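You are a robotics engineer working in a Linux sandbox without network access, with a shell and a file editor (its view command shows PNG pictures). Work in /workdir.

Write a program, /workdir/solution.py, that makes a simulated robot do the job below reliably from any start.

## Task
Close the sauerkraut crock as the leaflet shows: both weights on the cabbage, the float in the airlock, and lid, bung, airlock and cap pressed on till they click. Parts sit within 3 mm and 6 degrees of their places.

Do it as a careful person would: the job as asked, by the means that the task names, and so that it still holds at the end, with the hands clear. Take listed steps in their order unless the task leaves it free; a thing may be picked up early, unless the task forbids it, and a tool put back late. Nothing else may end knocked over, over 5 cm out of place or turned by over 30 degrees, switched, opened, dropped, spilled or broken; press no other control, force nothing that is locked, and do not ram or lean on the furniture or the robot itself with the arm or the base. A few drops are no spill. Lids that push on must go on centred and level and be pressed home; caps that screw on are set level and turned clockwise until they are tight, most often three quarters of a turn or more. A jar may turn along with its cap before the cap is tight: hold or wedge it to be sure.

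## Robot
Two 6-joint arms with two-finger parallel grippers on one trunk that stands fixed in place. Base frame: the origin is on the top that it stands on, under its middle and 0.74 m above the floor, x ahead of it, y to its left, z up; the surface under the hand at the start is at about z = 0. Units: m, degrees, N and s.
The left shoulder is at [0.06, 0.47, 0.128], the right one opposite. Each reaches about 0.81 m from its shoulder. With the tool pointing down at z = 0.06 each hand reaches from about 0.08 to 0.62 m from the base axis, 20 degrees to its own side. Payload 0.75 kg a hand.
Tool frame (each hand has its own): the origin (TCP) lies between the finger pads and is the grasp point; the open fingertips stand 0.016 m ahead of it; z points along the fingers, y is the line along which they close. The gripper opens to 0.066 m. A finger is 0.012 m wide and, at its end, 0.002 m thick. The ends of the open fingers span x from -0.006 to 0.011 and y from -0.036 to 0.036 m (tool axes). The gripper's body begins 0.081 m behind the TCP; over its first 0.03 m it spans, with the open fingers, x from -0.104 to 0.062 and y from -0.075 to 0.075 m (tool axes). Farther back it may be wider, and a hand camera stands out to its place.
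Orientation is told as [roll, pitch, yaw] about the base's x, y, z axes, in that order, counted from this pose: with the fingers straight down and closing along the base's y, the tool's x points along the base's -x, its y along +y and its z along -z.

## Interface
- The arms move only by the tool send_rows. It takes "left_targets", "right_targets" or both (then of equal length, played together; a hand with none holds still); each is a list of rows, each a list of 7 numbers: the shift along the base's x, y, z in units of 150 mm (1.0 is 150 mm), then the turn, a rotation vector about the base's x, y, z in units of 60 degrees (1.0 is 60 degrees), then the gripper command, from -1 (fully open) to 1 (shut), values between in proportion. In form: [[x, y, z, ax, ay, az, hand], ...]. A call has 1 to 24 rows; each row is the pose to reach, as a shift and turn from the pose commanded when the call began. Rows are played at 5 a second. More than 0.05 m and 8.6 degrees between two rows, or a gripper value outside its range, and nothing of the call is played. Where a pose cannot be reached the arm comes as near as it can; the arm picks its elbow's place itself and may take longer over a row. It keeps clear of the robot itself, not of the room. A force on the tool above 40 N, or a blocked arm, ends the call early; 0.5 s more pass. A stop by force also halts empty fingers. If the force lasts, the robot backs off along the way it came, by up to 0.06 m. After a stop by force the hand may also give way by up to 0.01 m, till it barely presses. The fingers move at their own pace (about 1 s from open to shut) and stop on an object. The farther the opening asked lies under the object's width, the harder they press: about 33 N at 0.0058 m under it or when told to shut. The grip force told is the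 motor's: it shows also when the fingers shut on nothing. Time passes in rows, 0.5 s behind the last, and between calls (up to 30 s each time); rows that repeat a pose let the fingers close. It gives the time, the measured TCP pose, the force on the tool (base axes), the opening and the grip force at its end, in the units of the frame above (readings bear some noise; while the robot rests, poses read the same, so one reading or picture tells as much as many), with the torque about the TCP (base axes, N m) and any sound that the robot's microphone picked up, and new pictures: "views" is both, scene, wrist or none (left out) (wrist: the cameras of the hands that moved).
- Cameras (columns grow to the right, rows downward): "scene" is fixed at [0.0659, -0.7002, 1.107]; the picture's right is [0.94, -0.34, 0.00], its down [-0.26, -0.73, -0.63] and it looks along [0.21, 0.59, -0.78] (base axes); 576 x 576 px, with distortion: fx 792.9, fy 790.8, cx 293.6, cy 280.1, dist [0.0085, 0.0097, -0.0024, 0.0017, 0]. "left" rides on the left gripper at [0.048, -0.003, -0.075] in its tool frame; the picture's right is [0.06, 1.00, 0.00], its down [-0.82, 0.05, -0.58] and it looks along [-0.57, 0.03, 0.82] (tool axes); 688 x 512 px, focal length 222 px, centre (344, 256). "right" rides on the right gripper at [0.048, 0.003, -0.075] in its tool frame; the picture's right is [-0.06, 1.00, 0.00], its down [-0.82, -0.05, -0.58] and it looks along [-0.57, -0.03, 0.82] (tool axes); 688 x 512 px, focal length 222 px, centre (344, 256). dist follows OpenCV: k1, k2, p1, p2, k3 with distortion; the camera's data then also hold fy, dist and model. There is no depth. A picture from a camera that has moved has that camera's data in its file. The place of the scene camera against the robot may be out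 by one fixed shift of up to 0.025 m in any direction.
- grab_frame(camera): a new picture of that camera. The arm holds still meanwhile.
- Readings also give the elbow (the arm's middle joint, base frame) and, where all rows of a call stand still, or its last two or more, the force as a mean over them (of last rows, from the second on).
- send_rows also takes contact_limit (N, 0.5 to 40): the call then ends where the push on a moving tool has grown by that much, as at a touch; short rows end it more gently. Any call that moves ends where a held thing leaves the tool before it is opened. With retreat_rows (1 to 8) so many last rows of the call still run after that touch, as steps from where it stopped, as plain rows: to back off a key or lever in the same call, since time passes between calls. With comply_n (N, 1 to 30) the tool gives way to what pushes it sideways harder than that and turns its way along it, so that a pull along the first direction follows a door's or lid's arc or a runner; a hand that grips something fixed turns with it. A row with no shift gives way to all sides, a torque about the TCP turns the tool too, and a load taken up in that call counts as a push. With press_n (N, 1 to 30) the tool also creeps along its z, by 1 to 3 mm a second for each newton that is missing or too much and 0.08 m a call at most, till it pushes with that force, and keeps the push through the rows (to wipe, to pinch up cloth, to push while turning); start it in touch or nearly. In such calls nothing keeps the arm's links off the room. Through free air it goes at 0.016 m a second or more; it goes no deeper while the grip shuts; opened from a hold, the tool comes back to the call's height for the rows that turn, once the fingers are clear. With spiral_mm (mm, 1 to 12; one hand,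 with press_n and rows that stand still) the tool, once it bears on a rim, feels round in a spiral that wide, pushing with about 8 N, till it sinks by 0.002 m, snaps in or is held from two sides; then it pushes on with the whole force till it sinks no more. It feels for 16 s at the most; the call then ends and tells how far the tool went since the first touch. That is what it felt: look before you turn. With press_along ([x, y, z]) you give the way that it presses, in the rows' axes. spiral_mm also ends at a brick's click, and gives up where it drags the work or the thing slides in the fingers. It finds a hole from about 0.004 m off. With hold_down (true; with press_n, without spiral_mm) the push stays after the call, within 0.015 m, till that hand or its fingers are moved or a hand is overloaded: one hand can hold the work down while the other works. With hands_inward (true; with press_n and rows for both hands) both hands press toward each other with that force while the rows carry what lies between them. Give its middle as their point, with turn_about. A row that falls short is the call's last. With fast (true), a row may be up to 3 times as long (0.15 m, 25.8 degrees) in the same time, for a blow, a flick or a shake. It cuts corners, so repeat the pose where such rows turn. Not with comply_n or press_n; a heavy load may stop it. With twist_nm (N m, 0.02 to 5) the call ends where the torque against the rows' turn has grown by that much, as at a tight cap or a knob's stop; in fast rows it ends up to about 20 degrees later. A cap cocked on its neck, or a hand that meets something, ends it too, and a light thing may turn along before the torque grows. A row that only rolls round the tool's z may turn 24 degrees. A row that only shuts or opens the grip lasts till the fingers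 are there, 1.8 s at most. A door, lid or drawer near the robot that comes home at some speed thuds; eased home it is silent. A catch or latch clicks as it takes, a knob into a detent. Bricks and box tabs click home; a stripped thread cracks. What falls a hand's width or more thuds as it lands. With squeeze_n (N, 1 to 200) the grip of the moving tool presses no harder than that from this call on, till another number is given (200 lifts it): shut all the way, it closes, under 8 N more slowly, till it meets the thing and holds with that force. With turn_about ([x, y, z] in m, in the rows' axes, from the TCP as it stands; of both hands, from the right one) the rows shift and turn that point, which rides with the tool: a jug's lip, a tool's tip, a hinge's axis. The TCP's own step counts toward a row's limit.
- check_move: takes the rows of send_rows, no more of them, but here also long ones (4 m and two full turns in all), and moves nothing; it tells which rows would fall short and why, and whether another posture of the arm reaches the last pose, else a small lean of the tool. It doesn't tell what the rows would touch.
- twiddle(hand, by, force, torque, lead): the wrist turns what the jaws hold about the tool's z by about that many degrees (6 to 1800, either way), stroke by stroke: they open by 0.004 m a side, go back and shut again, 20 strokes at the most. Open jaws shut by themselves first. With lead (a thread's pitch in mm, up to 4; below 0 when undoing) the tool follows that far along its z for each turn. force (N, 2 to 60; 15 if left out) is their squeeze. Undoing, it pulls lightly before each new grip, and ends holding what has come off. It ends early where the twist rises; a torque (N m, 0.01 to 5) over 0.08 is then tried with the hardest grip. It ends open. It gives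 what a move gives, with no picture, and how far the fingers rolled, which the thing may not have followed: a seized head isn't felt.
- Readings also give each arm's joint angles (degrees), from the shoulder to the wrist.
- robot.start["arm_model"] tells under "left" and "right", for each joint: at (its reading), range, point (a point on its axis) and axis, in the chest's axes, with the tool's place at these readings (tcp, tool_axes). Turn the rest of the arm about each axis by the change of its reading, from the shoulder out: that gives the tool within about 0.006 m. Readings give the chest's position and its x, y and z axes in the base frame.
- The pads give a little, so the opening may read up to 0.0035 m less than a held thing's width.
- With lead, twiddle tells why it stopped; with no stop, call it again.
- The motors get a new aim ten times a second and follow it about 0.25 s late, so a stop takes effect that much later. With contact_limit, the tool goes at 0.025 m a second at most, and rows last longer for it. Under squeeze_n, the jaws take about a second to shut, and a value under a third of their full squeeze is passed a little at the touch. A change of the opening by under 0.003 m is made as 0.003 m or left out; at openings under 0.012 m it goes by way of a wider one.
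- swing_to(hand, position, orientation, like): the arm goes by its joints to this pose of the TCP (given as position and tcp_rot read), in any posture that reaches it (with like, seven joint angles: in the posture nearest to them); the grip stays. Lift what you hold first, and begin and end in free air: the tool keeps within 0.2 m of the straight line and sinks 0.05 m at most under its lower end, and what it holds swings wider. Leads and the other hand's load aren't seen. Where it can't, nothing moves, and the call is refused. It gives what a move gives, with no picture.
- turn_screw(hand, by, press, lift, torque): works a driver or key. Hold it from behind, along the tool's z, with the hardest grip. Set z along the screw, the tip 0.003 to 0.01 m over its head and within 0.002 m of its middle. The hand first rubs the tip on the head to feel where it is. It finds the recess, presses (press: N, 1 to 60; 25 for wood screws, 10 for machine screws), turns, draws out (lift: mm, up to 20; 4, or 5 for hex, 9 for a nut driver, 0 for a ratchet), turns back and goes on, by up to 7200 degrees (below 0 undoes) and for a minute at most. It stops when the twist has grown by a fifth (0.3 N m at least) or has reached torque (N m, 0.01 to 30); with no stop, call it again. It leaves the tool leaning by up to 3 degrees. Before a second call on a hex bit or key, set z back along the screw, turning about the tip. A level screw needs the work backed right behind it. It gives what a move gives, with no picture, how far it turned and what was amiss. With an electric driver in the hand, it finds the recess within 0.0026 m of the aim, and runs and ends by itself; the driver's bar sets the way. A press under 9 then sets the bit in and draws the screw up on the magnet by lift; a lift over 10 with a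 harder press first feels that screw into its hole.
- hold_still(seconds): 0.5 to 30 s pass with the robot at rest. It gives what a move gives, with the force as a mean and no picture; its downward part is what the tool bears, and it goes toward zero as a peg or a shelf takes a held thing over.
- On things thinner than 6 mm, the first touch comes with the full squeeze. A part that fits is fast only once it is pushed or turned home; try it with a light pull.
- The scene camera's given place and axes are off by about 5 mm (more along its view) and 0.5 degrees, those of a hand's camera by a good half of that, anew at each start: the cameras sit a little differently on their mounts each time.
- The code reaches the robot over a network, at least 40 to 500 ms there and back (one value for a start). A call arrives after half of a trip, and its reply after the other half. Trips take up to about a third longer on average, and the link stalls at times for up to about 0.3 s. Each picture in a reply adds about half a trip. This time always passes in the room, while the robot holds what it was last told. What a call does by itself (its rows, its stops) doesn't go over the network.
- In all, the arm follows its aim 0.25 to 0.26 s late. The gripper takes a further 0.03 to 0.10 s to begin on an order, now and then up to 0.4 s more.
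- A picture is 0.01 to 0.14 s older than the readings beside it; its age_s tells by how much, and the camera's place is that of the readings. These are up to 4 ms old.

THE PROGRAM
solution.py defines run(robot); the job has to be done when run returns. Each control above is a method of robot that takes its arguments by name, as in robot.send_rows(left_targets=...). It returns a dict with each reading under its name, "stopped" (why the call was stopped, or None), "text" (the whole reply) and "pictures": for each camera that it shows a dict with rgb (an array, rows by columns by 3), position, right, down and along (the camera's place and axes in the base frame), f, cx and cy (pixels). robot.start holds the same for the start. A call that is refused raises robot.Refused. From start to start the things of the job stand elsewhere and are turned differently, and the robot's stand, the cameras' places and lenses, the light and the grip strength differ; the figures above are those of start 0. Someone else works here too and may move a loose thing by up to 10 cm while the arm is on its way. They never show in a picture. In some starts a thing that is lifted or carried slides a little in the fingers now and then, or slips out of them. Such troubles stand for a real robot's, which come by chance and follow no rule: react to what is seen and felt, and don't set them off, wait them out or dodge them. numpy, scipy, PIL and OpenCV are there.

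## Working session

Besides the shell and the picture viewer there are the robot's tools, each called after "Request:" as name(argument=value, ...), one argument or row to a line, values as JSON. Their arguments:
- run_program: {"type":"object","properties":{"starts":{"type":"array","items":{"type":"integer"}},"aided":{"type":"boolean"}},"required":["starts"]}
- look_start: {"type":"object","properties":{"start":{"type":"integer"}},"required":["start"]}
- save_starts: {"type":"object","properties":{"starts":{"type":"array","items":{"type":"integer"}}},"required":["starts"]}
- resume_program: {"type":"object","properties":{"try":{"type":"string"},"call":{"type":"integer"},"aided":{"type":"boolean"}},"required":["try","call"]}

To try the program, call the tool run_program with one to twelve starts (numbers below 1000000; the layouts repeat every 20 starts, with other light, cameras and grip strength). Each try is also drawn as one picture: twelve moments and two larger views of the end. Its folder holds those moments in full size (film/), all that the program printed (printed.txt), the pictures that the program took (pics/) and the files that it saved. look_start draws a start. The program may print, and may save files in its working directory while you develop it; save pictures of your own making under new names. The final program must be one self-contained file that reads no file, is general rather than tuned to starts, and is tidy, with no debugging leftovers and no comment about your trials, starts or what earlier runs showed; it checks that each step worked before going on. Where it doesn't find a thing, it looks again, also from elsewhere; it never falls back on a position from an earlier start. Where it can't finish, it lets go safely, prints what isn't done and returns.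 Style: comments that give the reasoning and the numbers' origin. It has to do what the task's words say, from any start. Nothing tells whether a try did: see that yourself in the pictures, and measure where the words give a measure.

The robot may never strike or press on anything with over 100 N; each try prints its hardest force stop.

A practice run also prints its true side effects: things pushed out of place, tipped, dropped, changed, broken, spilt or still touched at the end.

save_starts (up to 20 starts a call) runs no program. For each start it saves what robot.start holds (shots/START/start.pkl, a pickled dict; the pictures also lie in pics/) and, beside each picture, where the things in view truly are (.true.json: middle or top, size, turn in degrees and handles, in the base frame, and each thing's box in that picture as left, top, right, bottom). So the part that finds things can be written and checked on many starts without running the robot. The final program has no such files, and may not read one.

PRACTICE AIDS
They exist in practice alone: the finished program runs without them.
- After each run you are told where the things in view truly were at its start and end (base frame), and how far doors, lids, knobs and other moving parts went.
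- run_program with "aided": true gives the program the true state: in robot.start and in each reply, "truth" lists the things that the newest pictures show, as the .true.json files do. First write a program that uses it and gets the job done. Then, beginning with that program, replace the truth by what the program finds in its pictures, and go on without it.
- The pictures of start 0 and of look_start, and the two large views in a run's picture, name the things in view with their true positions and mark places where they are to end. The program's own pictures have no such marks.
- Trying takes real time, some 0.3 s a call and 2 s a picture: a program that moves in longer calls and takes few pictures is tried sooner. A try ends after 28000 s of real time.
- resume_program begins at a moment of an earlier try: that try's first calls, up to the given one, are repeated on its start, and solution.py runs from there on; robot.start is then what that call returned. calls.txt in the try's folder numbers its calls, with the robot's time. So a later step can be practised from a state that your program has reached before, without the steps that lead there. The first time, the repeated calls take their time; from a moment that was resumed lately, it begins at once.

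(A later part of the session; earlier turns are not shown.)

```bash
cd /workdir/dev; cat src/70_job.py
```

```text
# ---------------------------------------------------------------------------
# The job.
# ---------------------------------------------------------------------------
# The leaflet's order.  For each part: the height of the mouth that it goes into, and the heights of
# its lower end when the fingers let go and when it is in place.  They follow from the parts' sizes.
# The fingers don't fit into the airlock, so they let the float go with their tips 5 mm over its rim.
# For a part that has to click, push is the gap and the height at which the fingertips can press on it:
# beside the lid's collar, around the bung's hole, just inside the airlock's rim, on top of the cap.
Step = namedtuple("Step", "shape mouth release seat push")
STEPS = [Step(shape, *np.multiply(heights, MM), push and tuple(np.multiply(push, MM))) for shape, heights, push in [
    (WEIGHT, (135, 98, 98), None), (WEIGHT, (135, 98, 98), None), (LID, (135, 127, 127), (66, 147)),
    (BUNG, (163, 149, 149), (22, 175)), (CUP, (175, 153, 153), (18, 222)), (FLOAT, (230, 209, 189), None),
    (CAP, (230, 217, 217), (12, 233))]]
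LID_STEP, LID_TOP, TUBE_TOP = STEPS[2], 147 * MM, 222 * MM
# Where to try, along and across the camera's view, if a part catches on an edge.  The fits have 1 to
# 1.5 mm of play, so this hexagon leaves no gaps.  A picture tells the distance least well, so that comes first.
PROBES = np.array([(0, 0), (2, 0), (-2, 0), (1, 1.7), (-1, -1.7), (-1, 1.7), (1, -1.7)]) * MM
# Poses of the left hand for a look round, as (x, y, z, heading, lean); the right hand's
# are their mirror images.  They cover the table and turn every wrist joint.
SURVEY = [(0.27, 0.21, 0.28, -15, 12), (0.38, 0.2, 0.27, -125, 0), (0.22, 0.1, 0.28, 35, -10),
          (0.36, 0.22, 0.27, 110, 8), (0.34, 0.3, 0.28, -95, 20)]
CLEAR_HEIGHT = 0.28  # with the TCP this high the fingers are over the closed crock
# A plan that costs more than this has the arm at a limit or the hand close to something.
AWKWARD = 10
# How many moves a step may take, and how often the same setback may come.
ATTEMPTS, REPEATS = 24, 5


class Missing(Setback):
    """A part has to be looked for afresh."""

    def __init__(self, part, why="isn't where it was"):
        super().__init__(f"the {part.shape.name} {why}")
        self.part = part


class Job:
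    def __init__(self, robot):
        self.robot = robot
        self.world = World()
        self.arms = [Arm(robot, self.world, side) for side in SIDES]
        self.planner = Planner(self.world, self.arms)
        # Until the crock is seen, its pose only says where a search begins: in the middle of the arms' reach.
        self.crock = Part(CROCK, shift(0.35 * X), FOUND)  # its shape grows by all that has clicked onto it
        self.fitted = []  # the parts of the steps that are done
        self.last_seen = {}  # where to begin looking for a shape that is missing
        self.rounds = Counter()  # how often each arm has looked round
        self.view = None  # the latest
        self.overview = [self.view_of(arm, robot.start["pictures"][arm.side]) for arm in self.arms]
        self.chosen = None  # the pose that the part in hand was taken for
        self.setback = None  # the last one, until the hands are clear of it

    # -- looking ------------------------------------------------------------

    def view_of(self, arm, picture):
        view = View(arm.side, picture, arm.gap)
        arm.q = view.q
        arm.offsets.append(between(arm.reading, view.read_tool))
        if self.world.seat_support[arm.side] < 0.95 and arm.grip == -1 and not arm.load:
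            self.world.find_fingers(view)
        self.world.aim(view)
        other = self.planner.other(arm)
        view.mask_robot(*self.world.balls(other.side, other.q, other.gap))
        view.carried = [(each.load.shape, each.tool @ each.in_hand) for each in self.arms if each.load]
        self.view = view
        return view

    def picture(self, arm):
        return self.view_of(arm, self.robot.grab_frame(camera=arm.side)["pictures"][arm.side])

    def pictures_from(self, arm, poses):
        """A picture from each pose, or from a little above it where something tall is in the way."""
        views = []
        for pose in poses:
            tools = shift(np.outer(np.arange(0.03 if arm.load else 0, 0.1, 0.01), Z)) @ pose
            q = np.clip(self.world.joints(arm.side, tools)[0], Q_LOW, Q_HIGH)
            room = self.planner.clearance(arm, q, arm.gap, self.planner.parked(self.planner.other(arm)))
            free = (room > 5 * MM) & (self.planner.room_for(tools[:, :3, 3]) > HOVER)
            if free.any():
                self.go_to(arm, tools[free.argmax()])
                views.append(self.picture(arm))
        return views

    def look_round(self, arm):
        """Pictures of the whole table, from other places each time; the arm ends parked."""
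        out, rounds = np.sign(SHOULDER[arm.side][1]), self.rounds[arm]
        self.rounds[arm] += 1
        aside = shift(carry(turn(2, 100 * DEG * rounds), 0.04 * X * min(rounds, 1)))
        views = self.pictures_from(arm, [aside @ aimed([x, out * y, z], out * heading * DEG, lean * DEG)
                                         for x, y, z, heading, lean in SURVEY])
        self.park(arm)
        return views + [self.picture(arm)]

    def look_over(self, arm, place):
        """Pictures of a place and its surroundings, with the fingers hiding a different side in each."""
        way = (place - SHOULDER[arm.side])[:2]
        position = np.r_[SHOULDER[arm.side][:2] + way * np.clip(norm(way), 0.3, 0.42) / norm(way), 0.28]
        pose = aimed(position, np.arctan2(way[1], way[0]), np.clip(2 * (norm(way) - 0.4), 0, 0.5))
        return self.pictures_from(arm, pose @ turn(2, np.array([-50, 50]) * DEG))

    def survey(self):
        """Find the parts, calibrate both arms on them and map the rest of the table.

        Called again, it starts afresh with more pictures from the arms that are still in doubt."""
        world, views = self.world, self.overview
        for arm in self.arms:
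            self.park(arm)
        for arm in self.arms:
            if not world.calibrated(arm.side):
                # A close view of the crock ties an arm to the other one most surely.
                views += self.look_over(arm, self.crock.middle) if self.crock in world.parts else []
                views += self.look_round(arm)
        world.parts.clear()
        world.solve()
        for view in views:
            world.learn_tint(view)
        # The big parts come first: with the arms calibrated on them the small ones are told more surely.
        for shape in (CROCK, LID, WEIGHT, WEIGHT, CAP, BUNG, FLOAT, CUP):
            for place in world.discover(views, shape, RESTS[shape][:1])[:1]:
                part = world.add(Part(shape, levelled(shape, place[0][2].pose, RESTS[shape]), FOUND))
                for merit, view, result in place:
                    # Poor matches, and those that have the part the other way round, would spoil the rest.
                    if merit > 1.5 and length_of(between(part.pose, result.pose))[1] < 30 * DEG:
                        world.record(view, part, result)
                world.solve()
                if shape is CUP:
                    world.check_stem(views, part)
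        # Now that all is known roughly, each sighting is made again from a close guess.
        for view in views:
            world.aim(view)
            for part in world.parts:
                part.sightings = [sighting for sighting in part.sightings if sighting[1] is not view.q]
            world.update(view, world.parts)
        world.map_table(views)
        self.crock = next((part for part in world.parts if part.shape is CROCK), self.crock)

    def search(self, shape, rests, last):
        """Find a part afresh: around the pose in which it was last seen, then all over the table.

        It may rest in one of the given ways or, after a fall, askew on something else."""
        world, views, near = self.world, [], last[:3, 3]
        arms = sorted(self.arms, key=lambda arm: norm(near - SHOULDER[arm.side]) + bool(arm.load))
        for thorough, arm in itertools.product((False, True), arms):
            views += self.look_round(arm) if thorough else self.look_over(arm, near)
            finds = [(place[0][0] - 0.1 * askew, askew, place[0][2].pose) for askew in (False, True)
                     for place in world.discover(views, shape, rests, askew)[:1]]
            # It may also be just where it was, and have been hidden or badly lit.
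            prior = belief(last, shift(near), *NUDGED)
            stayed = [fit(view, shape, last, prior, world.things(view), 4) for view in views]
            finds += [(1 + result.support, False, result.pose) for result in filter(convincing, stayed)]
            merit, askew, pose = max(finds, key=lambda find: find[0], default=(0, False, None))
            # A doubtful match will do only when the whole table has shown nothing better.
            if merit > (1.5 if thorough and arm is arms[1] else 1.7):
                part = Part(shape, pose, ASKEW) if askew else Part(shape, levelled(shape, pose, rests), FOUND)
                world.add(part)
                if shape is CUP and lies(part.pose):
                    world.check_stem(views, part)
                for view in views:
                    world.aim(view)
                    world.update(view, [part])
                # A look-alike or a picture of the part doesn't stay in place from one view to the next.
                if len(part.sightings) > 1:
                    world.map_table(views)
                    return part
                world.remove(part)
        raise Setback(f"the {shape.name} is nowhere to be seen")

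    def find_crock(self):
        """Once the lid is on, the crock is known by that."""
        shape, height = (LID, LID_STEP.seat) if len(self.fitted) > 2 else (CROCK, 0.0)
        found = self.search(shape, [raised(RESTS[shape][0], height)], self.on_axis(height))
        self.world.remove(found)
        self.relocate(self.world.add(self.crock), found.pose)

    def relocate(self, part, pose):
        """Believe a part to be at a new pose.  What lies in the crock goes with it."""
        if not part.level:
            return self.world.move(part, pose, ASKEW)
        pose = levelled(part.shape, pose, [part.anchor])
        if part is self.crock:
            for inside in set(self.fitted) & set(self.world.parts):
                self.relocate(inside, shift((pose - part.pose)[:3, 3]) @ inside.pose)
        self.world.move(part, pose, NUDGED)

    def refit_load(self, arm, view):
        """See how the part lies in the fingers now: it may have slid down or swung between the pads."""
        if arm.gap < arm.width / 2:
            raise Setback(f"the {arm.load.shape.name} slipped out of the fingers")
        shape, held, pad = arm.load.shape, view.tool @ arm.in_hand, view.tool @ shift(PAD)
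        best = fit(view, shape, held, belief(held, pad, 0.3 * MM, 0.15 * DEG), [], 3)
        # Some other pose nearly always fits a little better, so a slide has to be clearly more likely.
        merit = best.support + 0.15 if best else 0
        for sunk, swung in itertools.product((0, 3, 7, 12), (0, -8, 8)) if merit < 1 else []:
            guess = raised(pad @ turn(1, swung * DEG) @ inv(pad) @ held, -sunk * MM)
            prior = belief(guess, pad, np.array([2, 1, 2]) * MM, np.array([1, 3, 2]) * DEG)
            result, rarity = fit(view, shape, guess, prior, [], 12), 0.003 * sunk + 0.01 * abs(swung)
            if result and result.support - rarity > merit:
                best, merit = result, result.support - rarity
        # The black bung may hardly show against the fingers; then it is taken to lie as it did.
        if best and best.support > 0.4:
            arm.in_hand = inv(view.tool) @ best.pose
            view.carried = [(shape, best.pose)]

    def look(self, arm, *wanted):
        """Take a picture and bring everything in it up to date.  The wanted parts have to show."""
        world, view = self.world, self.picture(arm)
        if arm.load:
            self.refit_load(arm, view)
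        for part in wanted:
            here, nearby = world.track(view, part), world.track(view, part, NUDGED if part.level else ASKEW)
            if nearby and nearby.support > (here.support + 0.08 if here else 0):
                self.relocate(part, nearby.pose)
        results = world.update(view, world.parts)
        for part in wanted:
            if not results[part]:
                raise Missing(part)
        return view

    # -- moving -------------------------------------------------------------

    def travel(self, arm, q):
        try:
            arm.follow(self.planner.route(arm, q), pace=0.8 if arm.load else 1.0, rest=2)
        except Setback:
            self.planner.shunned.append(self.world.tool(arm.side, q))
            raise

    def go_to(self, arm, tool):
        self.park(self.planner.other(arm))
        self.travel(arm, np.clip(self.world.joints(arm.side, tool)[0], Q_LOW, Q_HIGH))

    def away(self, arm):
        return abs(arm.q - self.planner.parked(arm)).max() > 6 * DEG

    def park(self, arm):
        if self.away(arm):
            self.travel(arm, self.planner.parked(arm))

    # -- handling -----------------------------------------------------------

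    def take(self, plan):
        arm, part, hold = plan.arm, plan.part, plan.hold
        arm.set_gap(hold.opening)
        self.go_to(arm, raised(part.pose @ plan.grasp, HOVER))
        view = self.look(arm, part)
        if part.shape is CUP and lies(part.pose) and self.world.check_stem([view], part):
            raise Setback("the airlock lies the other way round")
        arm.glide(raised(part.pose @ plan.grasp, 0.6 * HOVER))
        self.look(arm, part)
        if arm.lower(part.pose @ plan.grasp, PAD, step=9 * MM) > 3 * MM:
            raise Setback(f"the fingers met something beside the {part.shape.name}")
        arm.set_gap(0, hold.squeeze)
        if not 0.65 * hold.width < arm.gap < hold.width + 5 * MM:
            raise Missing(part)
        # The pads draw the part to their middle, but it still stands on its floor.
        view = self.picture(arm)
        drawn = self.world.track(view, part, NUDGED if part.level else ASKEW)
        arm.load, arm.width, arm.in_hand = part, hold.width, inv(view.tool) @ (drawn.pose if drawn else part.pose)
        self.world.remove(part)
        arm.rise(HOVER)

    def best_goal(self, arm, goals, drop=6 * MM):
        """Of these poses for the load, and their turns about its axis, the one that the arm reaches best.

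        A part that is held lower down than planned has to be let go higher up, by this drop at the most."""
        goals = (np.asarray(goals)[:, None] @ spins_of(arm.load.shape)).reshape(-1, 4, 4)
        for lift in np.arange(0, drop + MM, 2 * MM):
            costs = self.planner.effort(arm, raised(goals, lift) @ inv(arm.in_hand), arm.gap + RELEASE)
< truncated lines 271-275 >
...ack=RELEASE):
        """Open the fingers a little, rise clear of the part, and open them wide."""
        arm.load = None
        arm.set_gap(arm.width + slack)
        if arm.gap < arm.width + slack - 2 * MM:
            # They have opened against something, and would pull it up with them.
            arm.set_gap(arm.gap - CRACK)
        arm.rise(0.045)
        arm.set_gap(OPEN_GAP)

    def leave(self, arm, pose, spread, slack=RELEASE):
        """Let the load go, and see that it has come to rest at about this pose."""
        part = arm.load
        part.restart(pose, spread)
        self.world.add(part)
        self.let_go(arm, slack)
        self.look(arm, part)

    def set_aside(self, arm, places):
        shape, goal = arm.load.shape, self.best_goal(arm, places)
        if goal is None:
            raise Setback(f"there is no place to lay the {shape.name} down")
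        self.go_to(arm, raised(goal, 0.03) @ inv(arm.in_hand))
        self.look(arm)
        if arm.lower(goal @ inv(arm.in_hand), carry(arm.in_hand, shape.middle), within=4 * MM, step=9 * MM) > 5 * MM:
            raise Setback(f"the {shape.name} met something on its way down to the table")
        self.leave(arm, levelled(shape, arm.tool @ arm.in_hand, RESTS[shape]), NUDGED)

    # -- the leaflet's steps --------------------------------------------------

    def on_axis(self, height):
        return shift(carry(self.crock.pose, Z * height))

    def goals_for(self, step):
        """The poses in which to let the part go.  The first weight may be turned any way; the second faces it."""
        if step.shape is not WEIGHT:
            return [self.on_axis(step.release)]
        if self.fitted:
            return [self.on_axis(step.release) @ turn(2, yaw_of(self.fitted[0].pose) + np.pi)]
        return self.on_axis(step.release) @ SPINS

    def loose(self, shape):
        return [part for part in self.world.parts if part.shape is shape and part not in self.fitted]

    def sits(self, part, step, within):
        """Whether a part lies within this distance of its place, and within the task's 6 degrees less a margin."""
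        facing = step.shape is WEIGHT and self.fitted and part is not self.fitted[0]
        yaw = yaw_of(self.fitted[0].pose) + np.pi if facing else yaw_of(part.pose)
        miss = between(part.pose @ shift(part.shape.middle),
                       self.on_axis(step.seat) @ turn(2, yaw) @ shift(part.shape.middle))
        return (length_of(miss) < [within, 5 * DEG]).all()

    def plan_for(self, step):
        goals, parts = self.goals_for(step), self.loose(step.shape)
        # One that lies amiss in the crock is in the way of the other.
        parts = [part for part in parts if part.middle[2] > CABBAGE][:1] or parts
        options = [self.planner.plans(part, HOLDS[step.shape], goals) for part in parts]
        if len(options) == 2:
            # The turn of the first weight has to suit the second too.
            costs = np.minimum([[plan.cost for plan in plans] for plans in options], 2 * AWKWARD)
            totals = 1.01 * costs + np.roll(costs[::-1], len(goals) // 2, axis=1)
            return sum(options, [])[totals.argmin()]
        return min(options[0], key=lambda plan: plan.cost)

    def vantage(self, arm, hover):
        """A pose beside this one from which the crock shows past the lid.  The hand tilts only if it has to."""
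        ways, tilts = np.tile(SPINS[::3, :3, 0], (3, 1)), np.repeat([0, -25 * DEG, 25 * DEG], len(SPINS[::3]))
        tools = shift(0.18 * ways + np.outer(abs(np.sin(tilts)), Z) * LID.radius) @ hover @ turn(1, tilts)
        room = self.planner.room_for(carry(tools @ arm.in_hand, np.vstack(LID.pieces))).min(-1)
        costs = self.planner.effort(arm, tools, arm.gap) + 10 * abs(tilts) + 100 * (room < 0.025)
        view = copy.copy(self.view)
        for index, tool in enumerate(tools):
            view.tool, view.pose = tool, tool @ self.world.seat[arm.side]
            costs[index] += 2000 / (1 + view.in_sight(CROCK, self.crock.pose, [(LID, tool @ arm.in_hand)]))
        return tools[costs.argmin()] if np.isfinite(costs.min()) else hover

    def wrong_end(self, arm):
        """Note that the load's closed end is down, and return the setback that this is."""
        arm.in_hand = end_for_end(arm.in_hand, arm.load.shape.middle)
        arm.load.pose = arm.tool @ arm.in_hand
        return Setback(f"the {arm.load.shape.name} is upside down")

    def insert(self, arm, step, goal):
        """Bring the load over its seat, lower it in and, if it is a push fit, press it home."""
        part, clicks, release = arm.load, arm.clicks, goal[2, 3] - self.crock.pose[2, 3]

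        def over(height, aside=(0, 0)):
            """The tool's pose with the load at this height, and this far off the axis along the camera's view."""
            tool = self.on_axis(height) @ turn(2, yaw_of(goal)) @ inv(arm.in_hand)
            across = tool[:3, 1] * [1, 1, 0]
            return shift(aside[0] * np.cross(across, Z) + aside[1] * across) @ tool

        wanted = [self.crock]
        if step.shape is LID:
            # The lid hides the crock once it is over it, so the last look at the crock is from beside it.
            self.go_to(arm, self.vantage(arm, over(step.mouth + 0.045)))
            self.look(arm, wanted.pop())
        self.go_to(arm, over(step.mouth + 0.04))
        self.look(arm, *wanted)
        # A weight passes the rim a little towards the crock's middle, where it has room to spare.
        inset = shift(-2 * MM * goal[:3, 1] * (step.shape is WEIGHT))
        entered = max(release + 2.5 * MM, step.mouth - 0.012)
        for probe in PROBES:
            arm.lower(inset @ over(step.mouth + 7 * MM, probe), arm.in_hand[:3, 3], step=9 * MM)
            self.look(arm, *wanted)
            foot = arm.in_hand[:3, 3]
            height = entered + arm.lower(inset @ over(entered, probe), foot)
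            if height < step.mouth - 3 * MM:
                break
            arm.rise(0.025)
        else:
            if step.shape is CAP:
                raise self.wrong_end(arm)
            raise Setback(f"the {step.shape.name} keeps catching on an edge")
        # A loose part that has met something is pushed no further.
        if step.push or height < entered + 3 * MM:
            height = release + arm.lower(over(release, probe), foot, within=2 * MM if step.push else MM)
        short = height - release
        if short > 4 * MM and not step.push:
            if step.shape is FLOAT and abs(height - TUBE_TOP) < 5 * MM:
                raise self.wrong_end(arm)  # only the open end goes over the airlock's inner tube
            raise Setback(f"the {step.shape.name} doesn't go all the way in")
        if step.push and arm.clicks == clicks:
            arm.set_gap(0)
            arm.press(PAD, short + 4 * MM)
        if step.push and arm.clicks > clicks:
            self.fasten(part, step)
            self.let_go(arm)
            self.look(arm, self.crock)
        else:
            # The float falls out of a crack; any wider, the fingers could wedge in the airlock's mouth.
            self.leave(arm, self.on_axis(step.seat) @ turn(2, yaw_of(goal)), ASKEW if step.push else NUDGED,
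                       CRACK if step.shape is FLOAT else RELEASE)

    def push_home(self, part, step):
        """Press on a part with the fingertips, which can push harder than the pads can hold."""
        gap, height = step.push
        leans = np.arange(-40, 41, 10) * DEG
        # A leaning finger bears with a corner of its end.
        spots = FINGER_MIDDLE + FINGER_TIP * Z + np.outer(np.sign(leans) * PAD_ASIDE, X)
        tools = self.on_axis(height) @ SPINS[:, None] @ aimed(np.zeros(3), 0, leans) @ shift(-spots)
        costs = np.array([self.planner.effort(arm, tools, gap, [self.crock, part]) for arm in self.arms])
        if not np.isfinite(costs.min()):
            raise Setback(f"neither hand can press on the {step.shape.name}")
        side, spin, lean = np.unravel_index(costs.argmin(), costs.shape)
        arm, grip = self.arms[side], inv(self.crock.pose) @ tools[spin, lean]
        arm.set_gap(OPEN_GAP)
        self.go_to(arm, raised(self.crock.pose @ grip, 0.04))
        self.look(arm, self.crock, part)
        arm.set_gap(gap)
        clicks = arm.clicks
        short = arm.lower(self.crock.pose @ grip, spots[lean])
        if arm.clicks == clicks and short < 0.01:
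            arm.press(spots[lean], short + 6 * MM, shove=True)
        if arm.clicks == clicks:
            raise Setback(f"the {step.shape.name} doesn't click")
        self.world.remove(part)
        self.fasten(part, step)
        arm.rise(0.045)
        arm.set_gap(OPEN_GAP)
        self.look(arm, self.crock)

    def fasten(self, part, step):
        """A part that has clicked is one with the crock from now on, and what it covers can be forgotten."""
        self.world.remove(self.crock)
        for covered in set(self.fitted) & set(self.world.parts):
            self.world.remove(covered)
        self.crock.shape = self.crock.shape.topped(part.shape, step.seat)
        self.crock.restart(levelled(self.crock.shape, self.crock.pose, [np.eye(4)]), NUDGED)
        self.world.add(self.crock)
        self.fitted.append(part)

    def find_all(self, step):
        """Make sure that the crock and the parts for this step are known."""
        if self.crock not in self.world.parts:
            self.find_crock()
        held = sum(bool(arm.load) for arm in self.arms)
        while len(self.loose(step.shape)) + held < STEPS[len(self.fitted):].count(step):
            floor = step.seat if step.shape in (WEIGHT, LID) else LID_TOP
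            rests = [raised(rest, height) for height in (0, floor) for rest in RESTS[step.shape]
                     if not (upturned(rest) and step.shape in ALIKE_AT_BOTH_ENDS)]
            rests += [raised(resting(step.shape, UPRIGHT), height) for height in (step.seat, step.mouth)]
            self.search(step.shape, rests, self.last_seen.get(step.shape, self.on_axis(step.seat)))

    def fetch(self, step):
        """Take a part for this step; or, where that is awkward, first lay it somewhere better."""
        goals, plan = self.goals_for(step), self.plan_for(step)
        relay = self.planner.relay(plan.part, goals) if plan.cost > AWKWARD else plan
        if not np.isfinite(min(plan.cost, relay.cost)):
            # More pictures may show that there is room after all.
            raise Missing(plan.part, "lies where neither hand can take it to its place")
        if relay.cost < plan.cost:
            self.take(relay)
            self.look(relay.arm)
            self.set_aside(relay.arm, [relay.goal])
        else:
            self.take(plan)
            self.chosen = plan.goal

    def attempt(self, step, tries):
        """Get one move further with a step, from whatever state things are in."""
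        self.find_all(step)
        arm = next((arm for arm in self.arms if arm.load), None)
        if arm:
            self.look(arm)
            goals = [self.chosen] if step.shape is WEIGHT and not self.fitted else self.goals_for(step)
            goal = self.best_goal(arm, goals, min(6 * MM, step.mouth - step.release - 6 * MM))
            tries["insert"] += 1
            # After two goes in vain, a fresh grip may do better.
            if goal is None or tries["insert"] > 2:
                return self.set_aside(arm, self.planner.spare_places(arm.load))
            return self.insert(arm, step, goal)
        tries["insert"] = 0
        for part in self.loose(step.shape):
            # A weight is laid again if it is near the task's 3 mm.  The others are centred by what they sit in.
            if self.sits(part, step, 2.6 * MM if step.shape is WEIGHT else 6 * MM):
                if not step.push:
                    return self.fitted.append(part)
                if tries["push"] < 2:
                    tries["push"] += 1
                    return self.push_home(part, step)
            if step.shape is CAP and self.sits(part, step._replace(seat=step.mouth), 5 * MM):
                # Only with its closed end down can the cap rest level on the airlock's rim.
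                self.world.move(part, end_for_end(part.pose, CAP.middle), NUDGED)
        tries["push"] = 0
        return self.fetch(step)

    def recover(self, setback):
        """Note what is missing, and get the hands clear of what went wrong."""
        if isinstance(setback, Missing) and setback.part in self.world.parts:
            self.last_seen[setback.part.shape] = setback.part.pose
            self.world.remove(setback.part)
        for arm in filter(self.away, self.arms):
            self.planner.shunned.append(arm.tool)
            arm.send([arm.aim] * 3)
            if arm.load and arm.gap < arm.width / 2:
                self.last_seen[arm.load.shape], arm.load = arm.tool @ arm.in_hand, None
            if not arm.load and arm.grip == 1:
                arm.set_gap(arm.gap + RELEASE)
            arm.rise(np.clip(CLEAR_HEIGHT - arm.tool[2, 3], 0, 0.04))
            if not arm.load:
                arm.set_gap(OPEN_GAP)

    def persist(self, action, done, limit):
        """Repeat an action, recovering from its setbacks, until it is done or clearly in vain."""
        setbacks = Counter()
        for _ in range(limit):
            if done() or max(setbacks.values(), default=0) > REPEATS:
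                break
            try:
                if self.setback:
                    self.recover(self.setback)
                self.setback = None
                action()
            except (Setback, ValueError) as setback:  # the latter from a fit that has run away
                print(f"Setback: {setback}")
                setbacks[str(setback)] += 1
                self.setback = setback
        return done()

    def withdraw(self):
        """Lay down what is still held, and park both hands."""
        for arm in self.arms:
            if arm.load:
                self.set_aside(arm, self.planner.spare_places(arm.load))
        for arm in self.arms:
            self.park(arm)

    def work(self):
        self.persist(self.survey, lambda: all(map(self.world.calibrated, SIDES)), 3)
        for number, step in enumerate(STEPS):
            tries = Counter()
            if not self.persist(lambda: self.attempt(step, tries), lambda: len(self.fitted) > number, ATTEMPTS):
                break
        clear = self.persist(self.withdraw, lambda: not any(arm.load or self.away(arm) for arm in self.arms), 4)
        undone = [f"the {step.shape.name} isn't in its place" for step in STEPS[len(self.fitted):]]
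        if any(arm.popped for arm in self.arms):
            undone.append("a part that had clicked has come off again")
        if not clear:
            undone.append("the hands aren't empty and clear")
        print(f"Not done: {'; '.join(undone)}." if undone else "The crock is closed.")


def run(robot):
    Job(robot).work()
```

```bash
cd /workdir/dev; cat src/50_arm.py; sed -n 266,280p src/70_job.py
```

```text
# ---------------------------------------------------------------------------
# Moving.
# ---------------------------------------------------------------------------
class Setback(Exception):
    """A step went wrong in a way that another attempt may mend."""


# The longest row: a little under the interface's 0.05 m and 8.6 degrees.
ROW = np.array([0.042, 7.2 * DEG])
ROW_UNITS = np.repeat([0.15, 60 * DEG], 3)
# N m for each radian that a joint is held back from its aim, from the torque readings under a push.
STIFFNESS = np.array([60, 230, 250, 22, 80, 12])
# How far each joint sags for each metre of lever at the hand's middle: by the arm's own
# weight, and with a weight or the lid in the fingers.  At long reach that comes to 2 or 3 cm.
SAG, LOADED_SAG = np.array([[0, 2.6, 1.5, 7, 3, 0], [0, 3.2, 2.1, 12, 6, 0]]) * DEG
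FULL_SQUEEZE = 200  # the interface's number for no limit
FORCE_STOP = 40  # N at which the robot ends a call
# What counts as the same miss in a fine move: sideways, in height, in tilt and in turn.
FINE = np.array([0.3 * MM, 0.3 * MM, MM, DEG, DEG, 0.5 * DEG])


def dead_band(q):
    """How far friction lets each joint rest behind its aim: half the motion lost when it turns back.

    The shoulder's grows with its load, that is with the wrist's reach.  The wrist joints run freely."""
    reach = norm(links("left", q)[3][..., :2, 3] - SHOULDER["left"][:2], axis=-1)
    return (np.array([0.26, 0.05, 0.45, 0, 0, 0]) + 1.45 * reach[..., None] * np.eye(6)[1]) * DEG


def length_of(twist):
    """How far a twist shifts, and how far it turns."""
    return np.stack([norm(twist[..., :3], axis=-1), norm(twist[..., 3:], axis=-1)], -1)


def densely(path, step):
    """Joint angles along straight legs through the path, at most a step apart."""
    legs = [np.linspace(start, end, 2 + int(abs(end - start).max() / step))[1:] for start, end in zip(path, path[1:])]
    return np.vstack([path[0], *legs])


class Arm:
    def __init__(self, robot, world, side):
        self.robot, self.world, self.side = robot, world, side
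        self.offsets = []  # of the camera's reading from the tool's, which has a small fixed error
        self.read(robot.start)
        self.load = None  # the part in the fingers
        self.width = 0.0  # how wide it is between them
        self.in_hand = None  # its pose in the tool frame
        self.aim = self.q + self.sag(self.q)  # the joint angles that the motors are aiming at
        self.lead = np.zeros(6)  # how far friction keeps them behind that, by the way that they last moved
        self.grip = -1.0
        self.clicks = 0
        self.popped = False  # whether a push fit was heard to come apart

    def read(self, reply):
        turned = Rotation.from_euler("xyz", reply[self.side + "_tcp_rot"], degrees=True).as_matrix()
        self.reading = axes_pose(turned, reply[self.side + "_position"]) @ TOOL_DOWN
        offset = np.median(self.offsets, axis=0) if self.offsets else np.zeros(6)
        self.q = inverse(self.side, nudged(self.reading, offset))[0]
        self.gap = reply[self.side + "_finger_gap"]
        self.force = np.array(reply[self.side + "_force"])

    @property
    def tool(self):
        return self.world.tool(self.side, self.q)

    def sag(self, q):
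        middle = (forward(self.side, q) @ shift(-Z * HAND_LENGTH / 2))[..., :3, 3]
        heavy = self.load and self.load.shape in (WEIGHT, LID)
        return jacobian(self.side, q, middle)[..., 2, :] * (LOADED_SAG if heavy else SAG)

    def send(self, aims, **options):
        """Play joint aims as rows.  Returns why the robot stopped early, if it did."""
        for first in range(0, len(aims), 24):
            batch = np.array(aims[first:first + 24])
            rows = between(forward(self.side, self.aim), forward(self.side, batch)) / ROW_UNITS
            rows = np.c_[rows, np.full(len(rows), self.grip)]
            try:
                reply = self.robot.send_rows(**{self.side + "_targets": rows.tolist()}, views="none", **options)
            except self.robot.Refused as refusal:
                raise Setback(f"a move of the {self.side} arm was refused: {refusal}") from refusal
            self.read(reply)
            heard = str(reply.get("heard"))
            self.clicks += "snap" in heard or "click" in heard
            self.popped |= "pop" in heard
            for aim, band in zip(batch, dead_band(batch)):
                self.aim, self.lead = aim, np.clip(self.lead + aim - self.aim, -band, band)
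            # After a stop, or a row that fell short, the robot counts from where the tool is.
            if reply["stopped"] or "out of reach" in reply["text"]:
                self.aim, self.lead = self.q, np.zeros(6)
                return reply["stopped"] or "out of reach"
        return None

    def off_walls(self, path):
        """The path with the upper arm leant back no farther than the walls allow; the forearm keeps its slope."""
        sideways = np.sin(path[:, 0])
        room = abs(np.where(sideways > 0, *self.world.walls) - SHOULDER[self.side][1]) - ELBOW_BACK[1]
        limit = np.arcsin(room / np.maximum(ELBOW_BACK[0] * abs(sideways), room))
        return path + np.outer(np.maximum(-limit - path[:, 1], 0), [0, 1, -1, 0, 0, 0])

    def follow(self, path, pace=1.0, rest=1):
        """Move through free air along a path of joint angles, easing in and out, at this share of the top speed."""
        path = self.off_walls(densely([self.q, *path], 0.25 * DEG))
        leads = [self.lead]
        for step, band in zip(np.diff(path, axis=0), dead_band(path[1:])):
            leads.append(np.clip(leads[-1] + 5 * step, -band, band))
        aims = np.vstack([self.aim, (path + leads + self.sag(path))[1:]])
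        poses = forward(self.side, aims)
        progress = np.r_[0, np.cumsum((length_of(between(poses[:-1], poses[1:])) / ROW).max(1) + 1e-9)]
        share = np.linspace(0, 1, 2 + int(1.5 * progress[-1] / pace))[1:]
        marks = np.r_[3 * share**2 - 2 * share**3, np.ones(rest)] * progress[-1]
        stopped = self.send(np.stack([np.interp(marks, progress, joint) for joint in aims.T], 1))
        if stopped and "blocked" in stopped:
            # A few degrees back along the way take the arm off what it has met.
            self.send(aims[abs(path - self.q).max(1).argmin()::-8][:4])
        if stopped:
            raise Setback(f"the {self.side} arm was stopped: {stopped}")
        # Counting from where the arm has got to keeps the errors of these estimates from adding up.
        self.aim = self.q + self.lead + self.sag(self.q)

    def glide(self, tool, pace=0.3):
        """Move straight to a pose through free air; it lands within some millimetres."""
        step = between(self.tool, tool)
        shares = np.linspace(0, 1, 2 + int((length_of(step) / [0.01, 3 * DEG]).max()))[1:]
        path = self.world.joints(self.side, nudged(self.tool, np.outer(shares, step)))[0]
        self.follow(np.clip(path, Q_LOW - 5 * DEG, Q_HIGH + 3 * DEG), pace)

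    def rise(self, height):
        self.glide(raised(self.tool, height))

    def levers(self, spot):
        return jacobian(self.side, self.q + self.world.errors[UNKNOWNS[self.side]][:6], carry(self.tool, spot))

    def lower(self, tool, spot, within=MM, step=7 * MM):
        """Come down to a pose in short steps, with a spot of the tool frame kept right over its place.

        The three big joints stick by millimetres whenever they turn back, so each keeps to its way
        unless it is far out, and the wrist mends the rest.  It ends early where the hand stops
        following, at about 10 N.  Returns how high the spot still is."""
        stalls, behind = 0, 0.0
        for _ in range(8 + int(length_of(between(self.tool, tool))[0] / step)):
            miss = between(self.tool @ shift(spot), tool @ shift(spot))
            height, aside, levers = -miss[2], norm(miss[:2]), self.levers(spot)
            if (aside < within and height < MM) or (stalls > 1 and behind > min(9 * MM, 2 * height)):
                break
            way = np.linalg.solve(levers, miss)
            far = abs(way) > (0.3 if height > 9 * MM else 0.9) * DEG
            lead = np.sign(np.where(far | (self.lead == 0), way, self.lead)) * dead_band(self.q)
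            # Less than the whole rest is asked for, since a joint that breaks loose adds to it.
            drop = min(step, height if height < 3 * MM else 0.7 * height)
            if aside > within + 0.2 * height or (lead * self.lead < 0).any():
                drop = min(drop, 0.2 * height)
            wanted = np.r_[0.8 * miss[:2], -drop, 0.5 * miss[3:]]
            bounds = np.where(lead > 0, 0, -4 * DEG), np.where(lead < 0, 0, 4 * DEG)
            change = lsq_linear(np.vstack([levers / FINE[:, None], np.eye(6) / (4 * DEG)]),
                                np.r_[wanted / FINE, np.zeros(6)], bounds).x
            if self.send([self.aim + change + lead - self.lead] * 3):
                break
            asked, sunk = -levers[2] @ change, height + between(self.tool @ shift(spot), tool @ shift(spot))[2]
            behind = max(0, behind + asked - sunk)
            stalls = stalls + 1 if sunk < 0.3 * asked or asked < 0.5 * MM < behind else 0
        return -between(self.tool @ shift(spot), tool @ shift(spot))[2]

    def press(self, spot, travel, shove=False):
        """Push straight down at a spot, harder and harder, until something clicks.  Returns whether it did.

        Each joint's aim runs ahead by just what makes it bear its share, so the hand neither
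        tips nor pushes sideways.  The push ends if the spot sinks by more than this travel.
        The force reading includes friction, so the robot's stop can come too soon for a stiff
        fit; a shove adds the last 15 N in a single row, which the stop is too slow to prevent."""
        clicks, start, height = self.clicks, self.aim, carry(self.tool, spot)[2]
        down = np.linalg.solve(self.levers(spot), -np.eye(6)[2])
        per_newton = -self.levers(spot)[2] / STIFFNESS
        stopped, sunk = None, 0.0
        for force in np.arange(5, 60, 4):
            aim = start + sunk * down + force * per_newton
            stopped = self.send([(self.aim + aim) / 2, aim, aim])
            sunk = np.clip(height - carry(self.tool, spot)[2], sunk, sunk + 6 * MM)
            if stopped or self.clicks > clicks or sunk > travel:
                break
            if norm(self.force) > FORCE_STOP - 6:
                stopped = self.send([aim + 15 * per_newton] * 3) if shove else None
                break
        if not stopped:
            self.send(np.linspace(self.aim, start + sunk * down, 7)[1:])
        return self.clicks > clicks

    def set_gap(self, gap, squeeze=FULL_SQUEEZE):
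        """Open or shut the fingers to this gap; at 0 they grip with the squeeze given."""
        self.grip = float(np.clip(1 - 2 * gap / OPEN_GAP, -1, 1))
        self.send([self.aim] * 5, squeeze_n=squeeze)

        A part that is held lower down than planned has to be let go higher up, by this drop at the most."""
        goals = (np.asarray(goals)[:, None] @ spins_of(arm.load.shape)).reshape(-1, 4, 4)
        for lift in np.arange(0, drop + MM, 2 * MM):
            costs = self.planner.effort(arm, raised(goals, lift) @ inv(arm.in_hand), arm.gap + RELEASE)
            if np.isfinite(costs.min()):
                return raised(goals[costs.argmin()], lift)
        return None

    def let_go(self, arm, slack=RELEASE):
        """Open the fingers a little, rise clear of the part, and open them wide."""
        arm.load = None
        arm.set_gap(arm.width + slack)
        if arm.gap < arm.width + slack - 2 * MM:
            # They have opened against something, and would pull it up with them.
```

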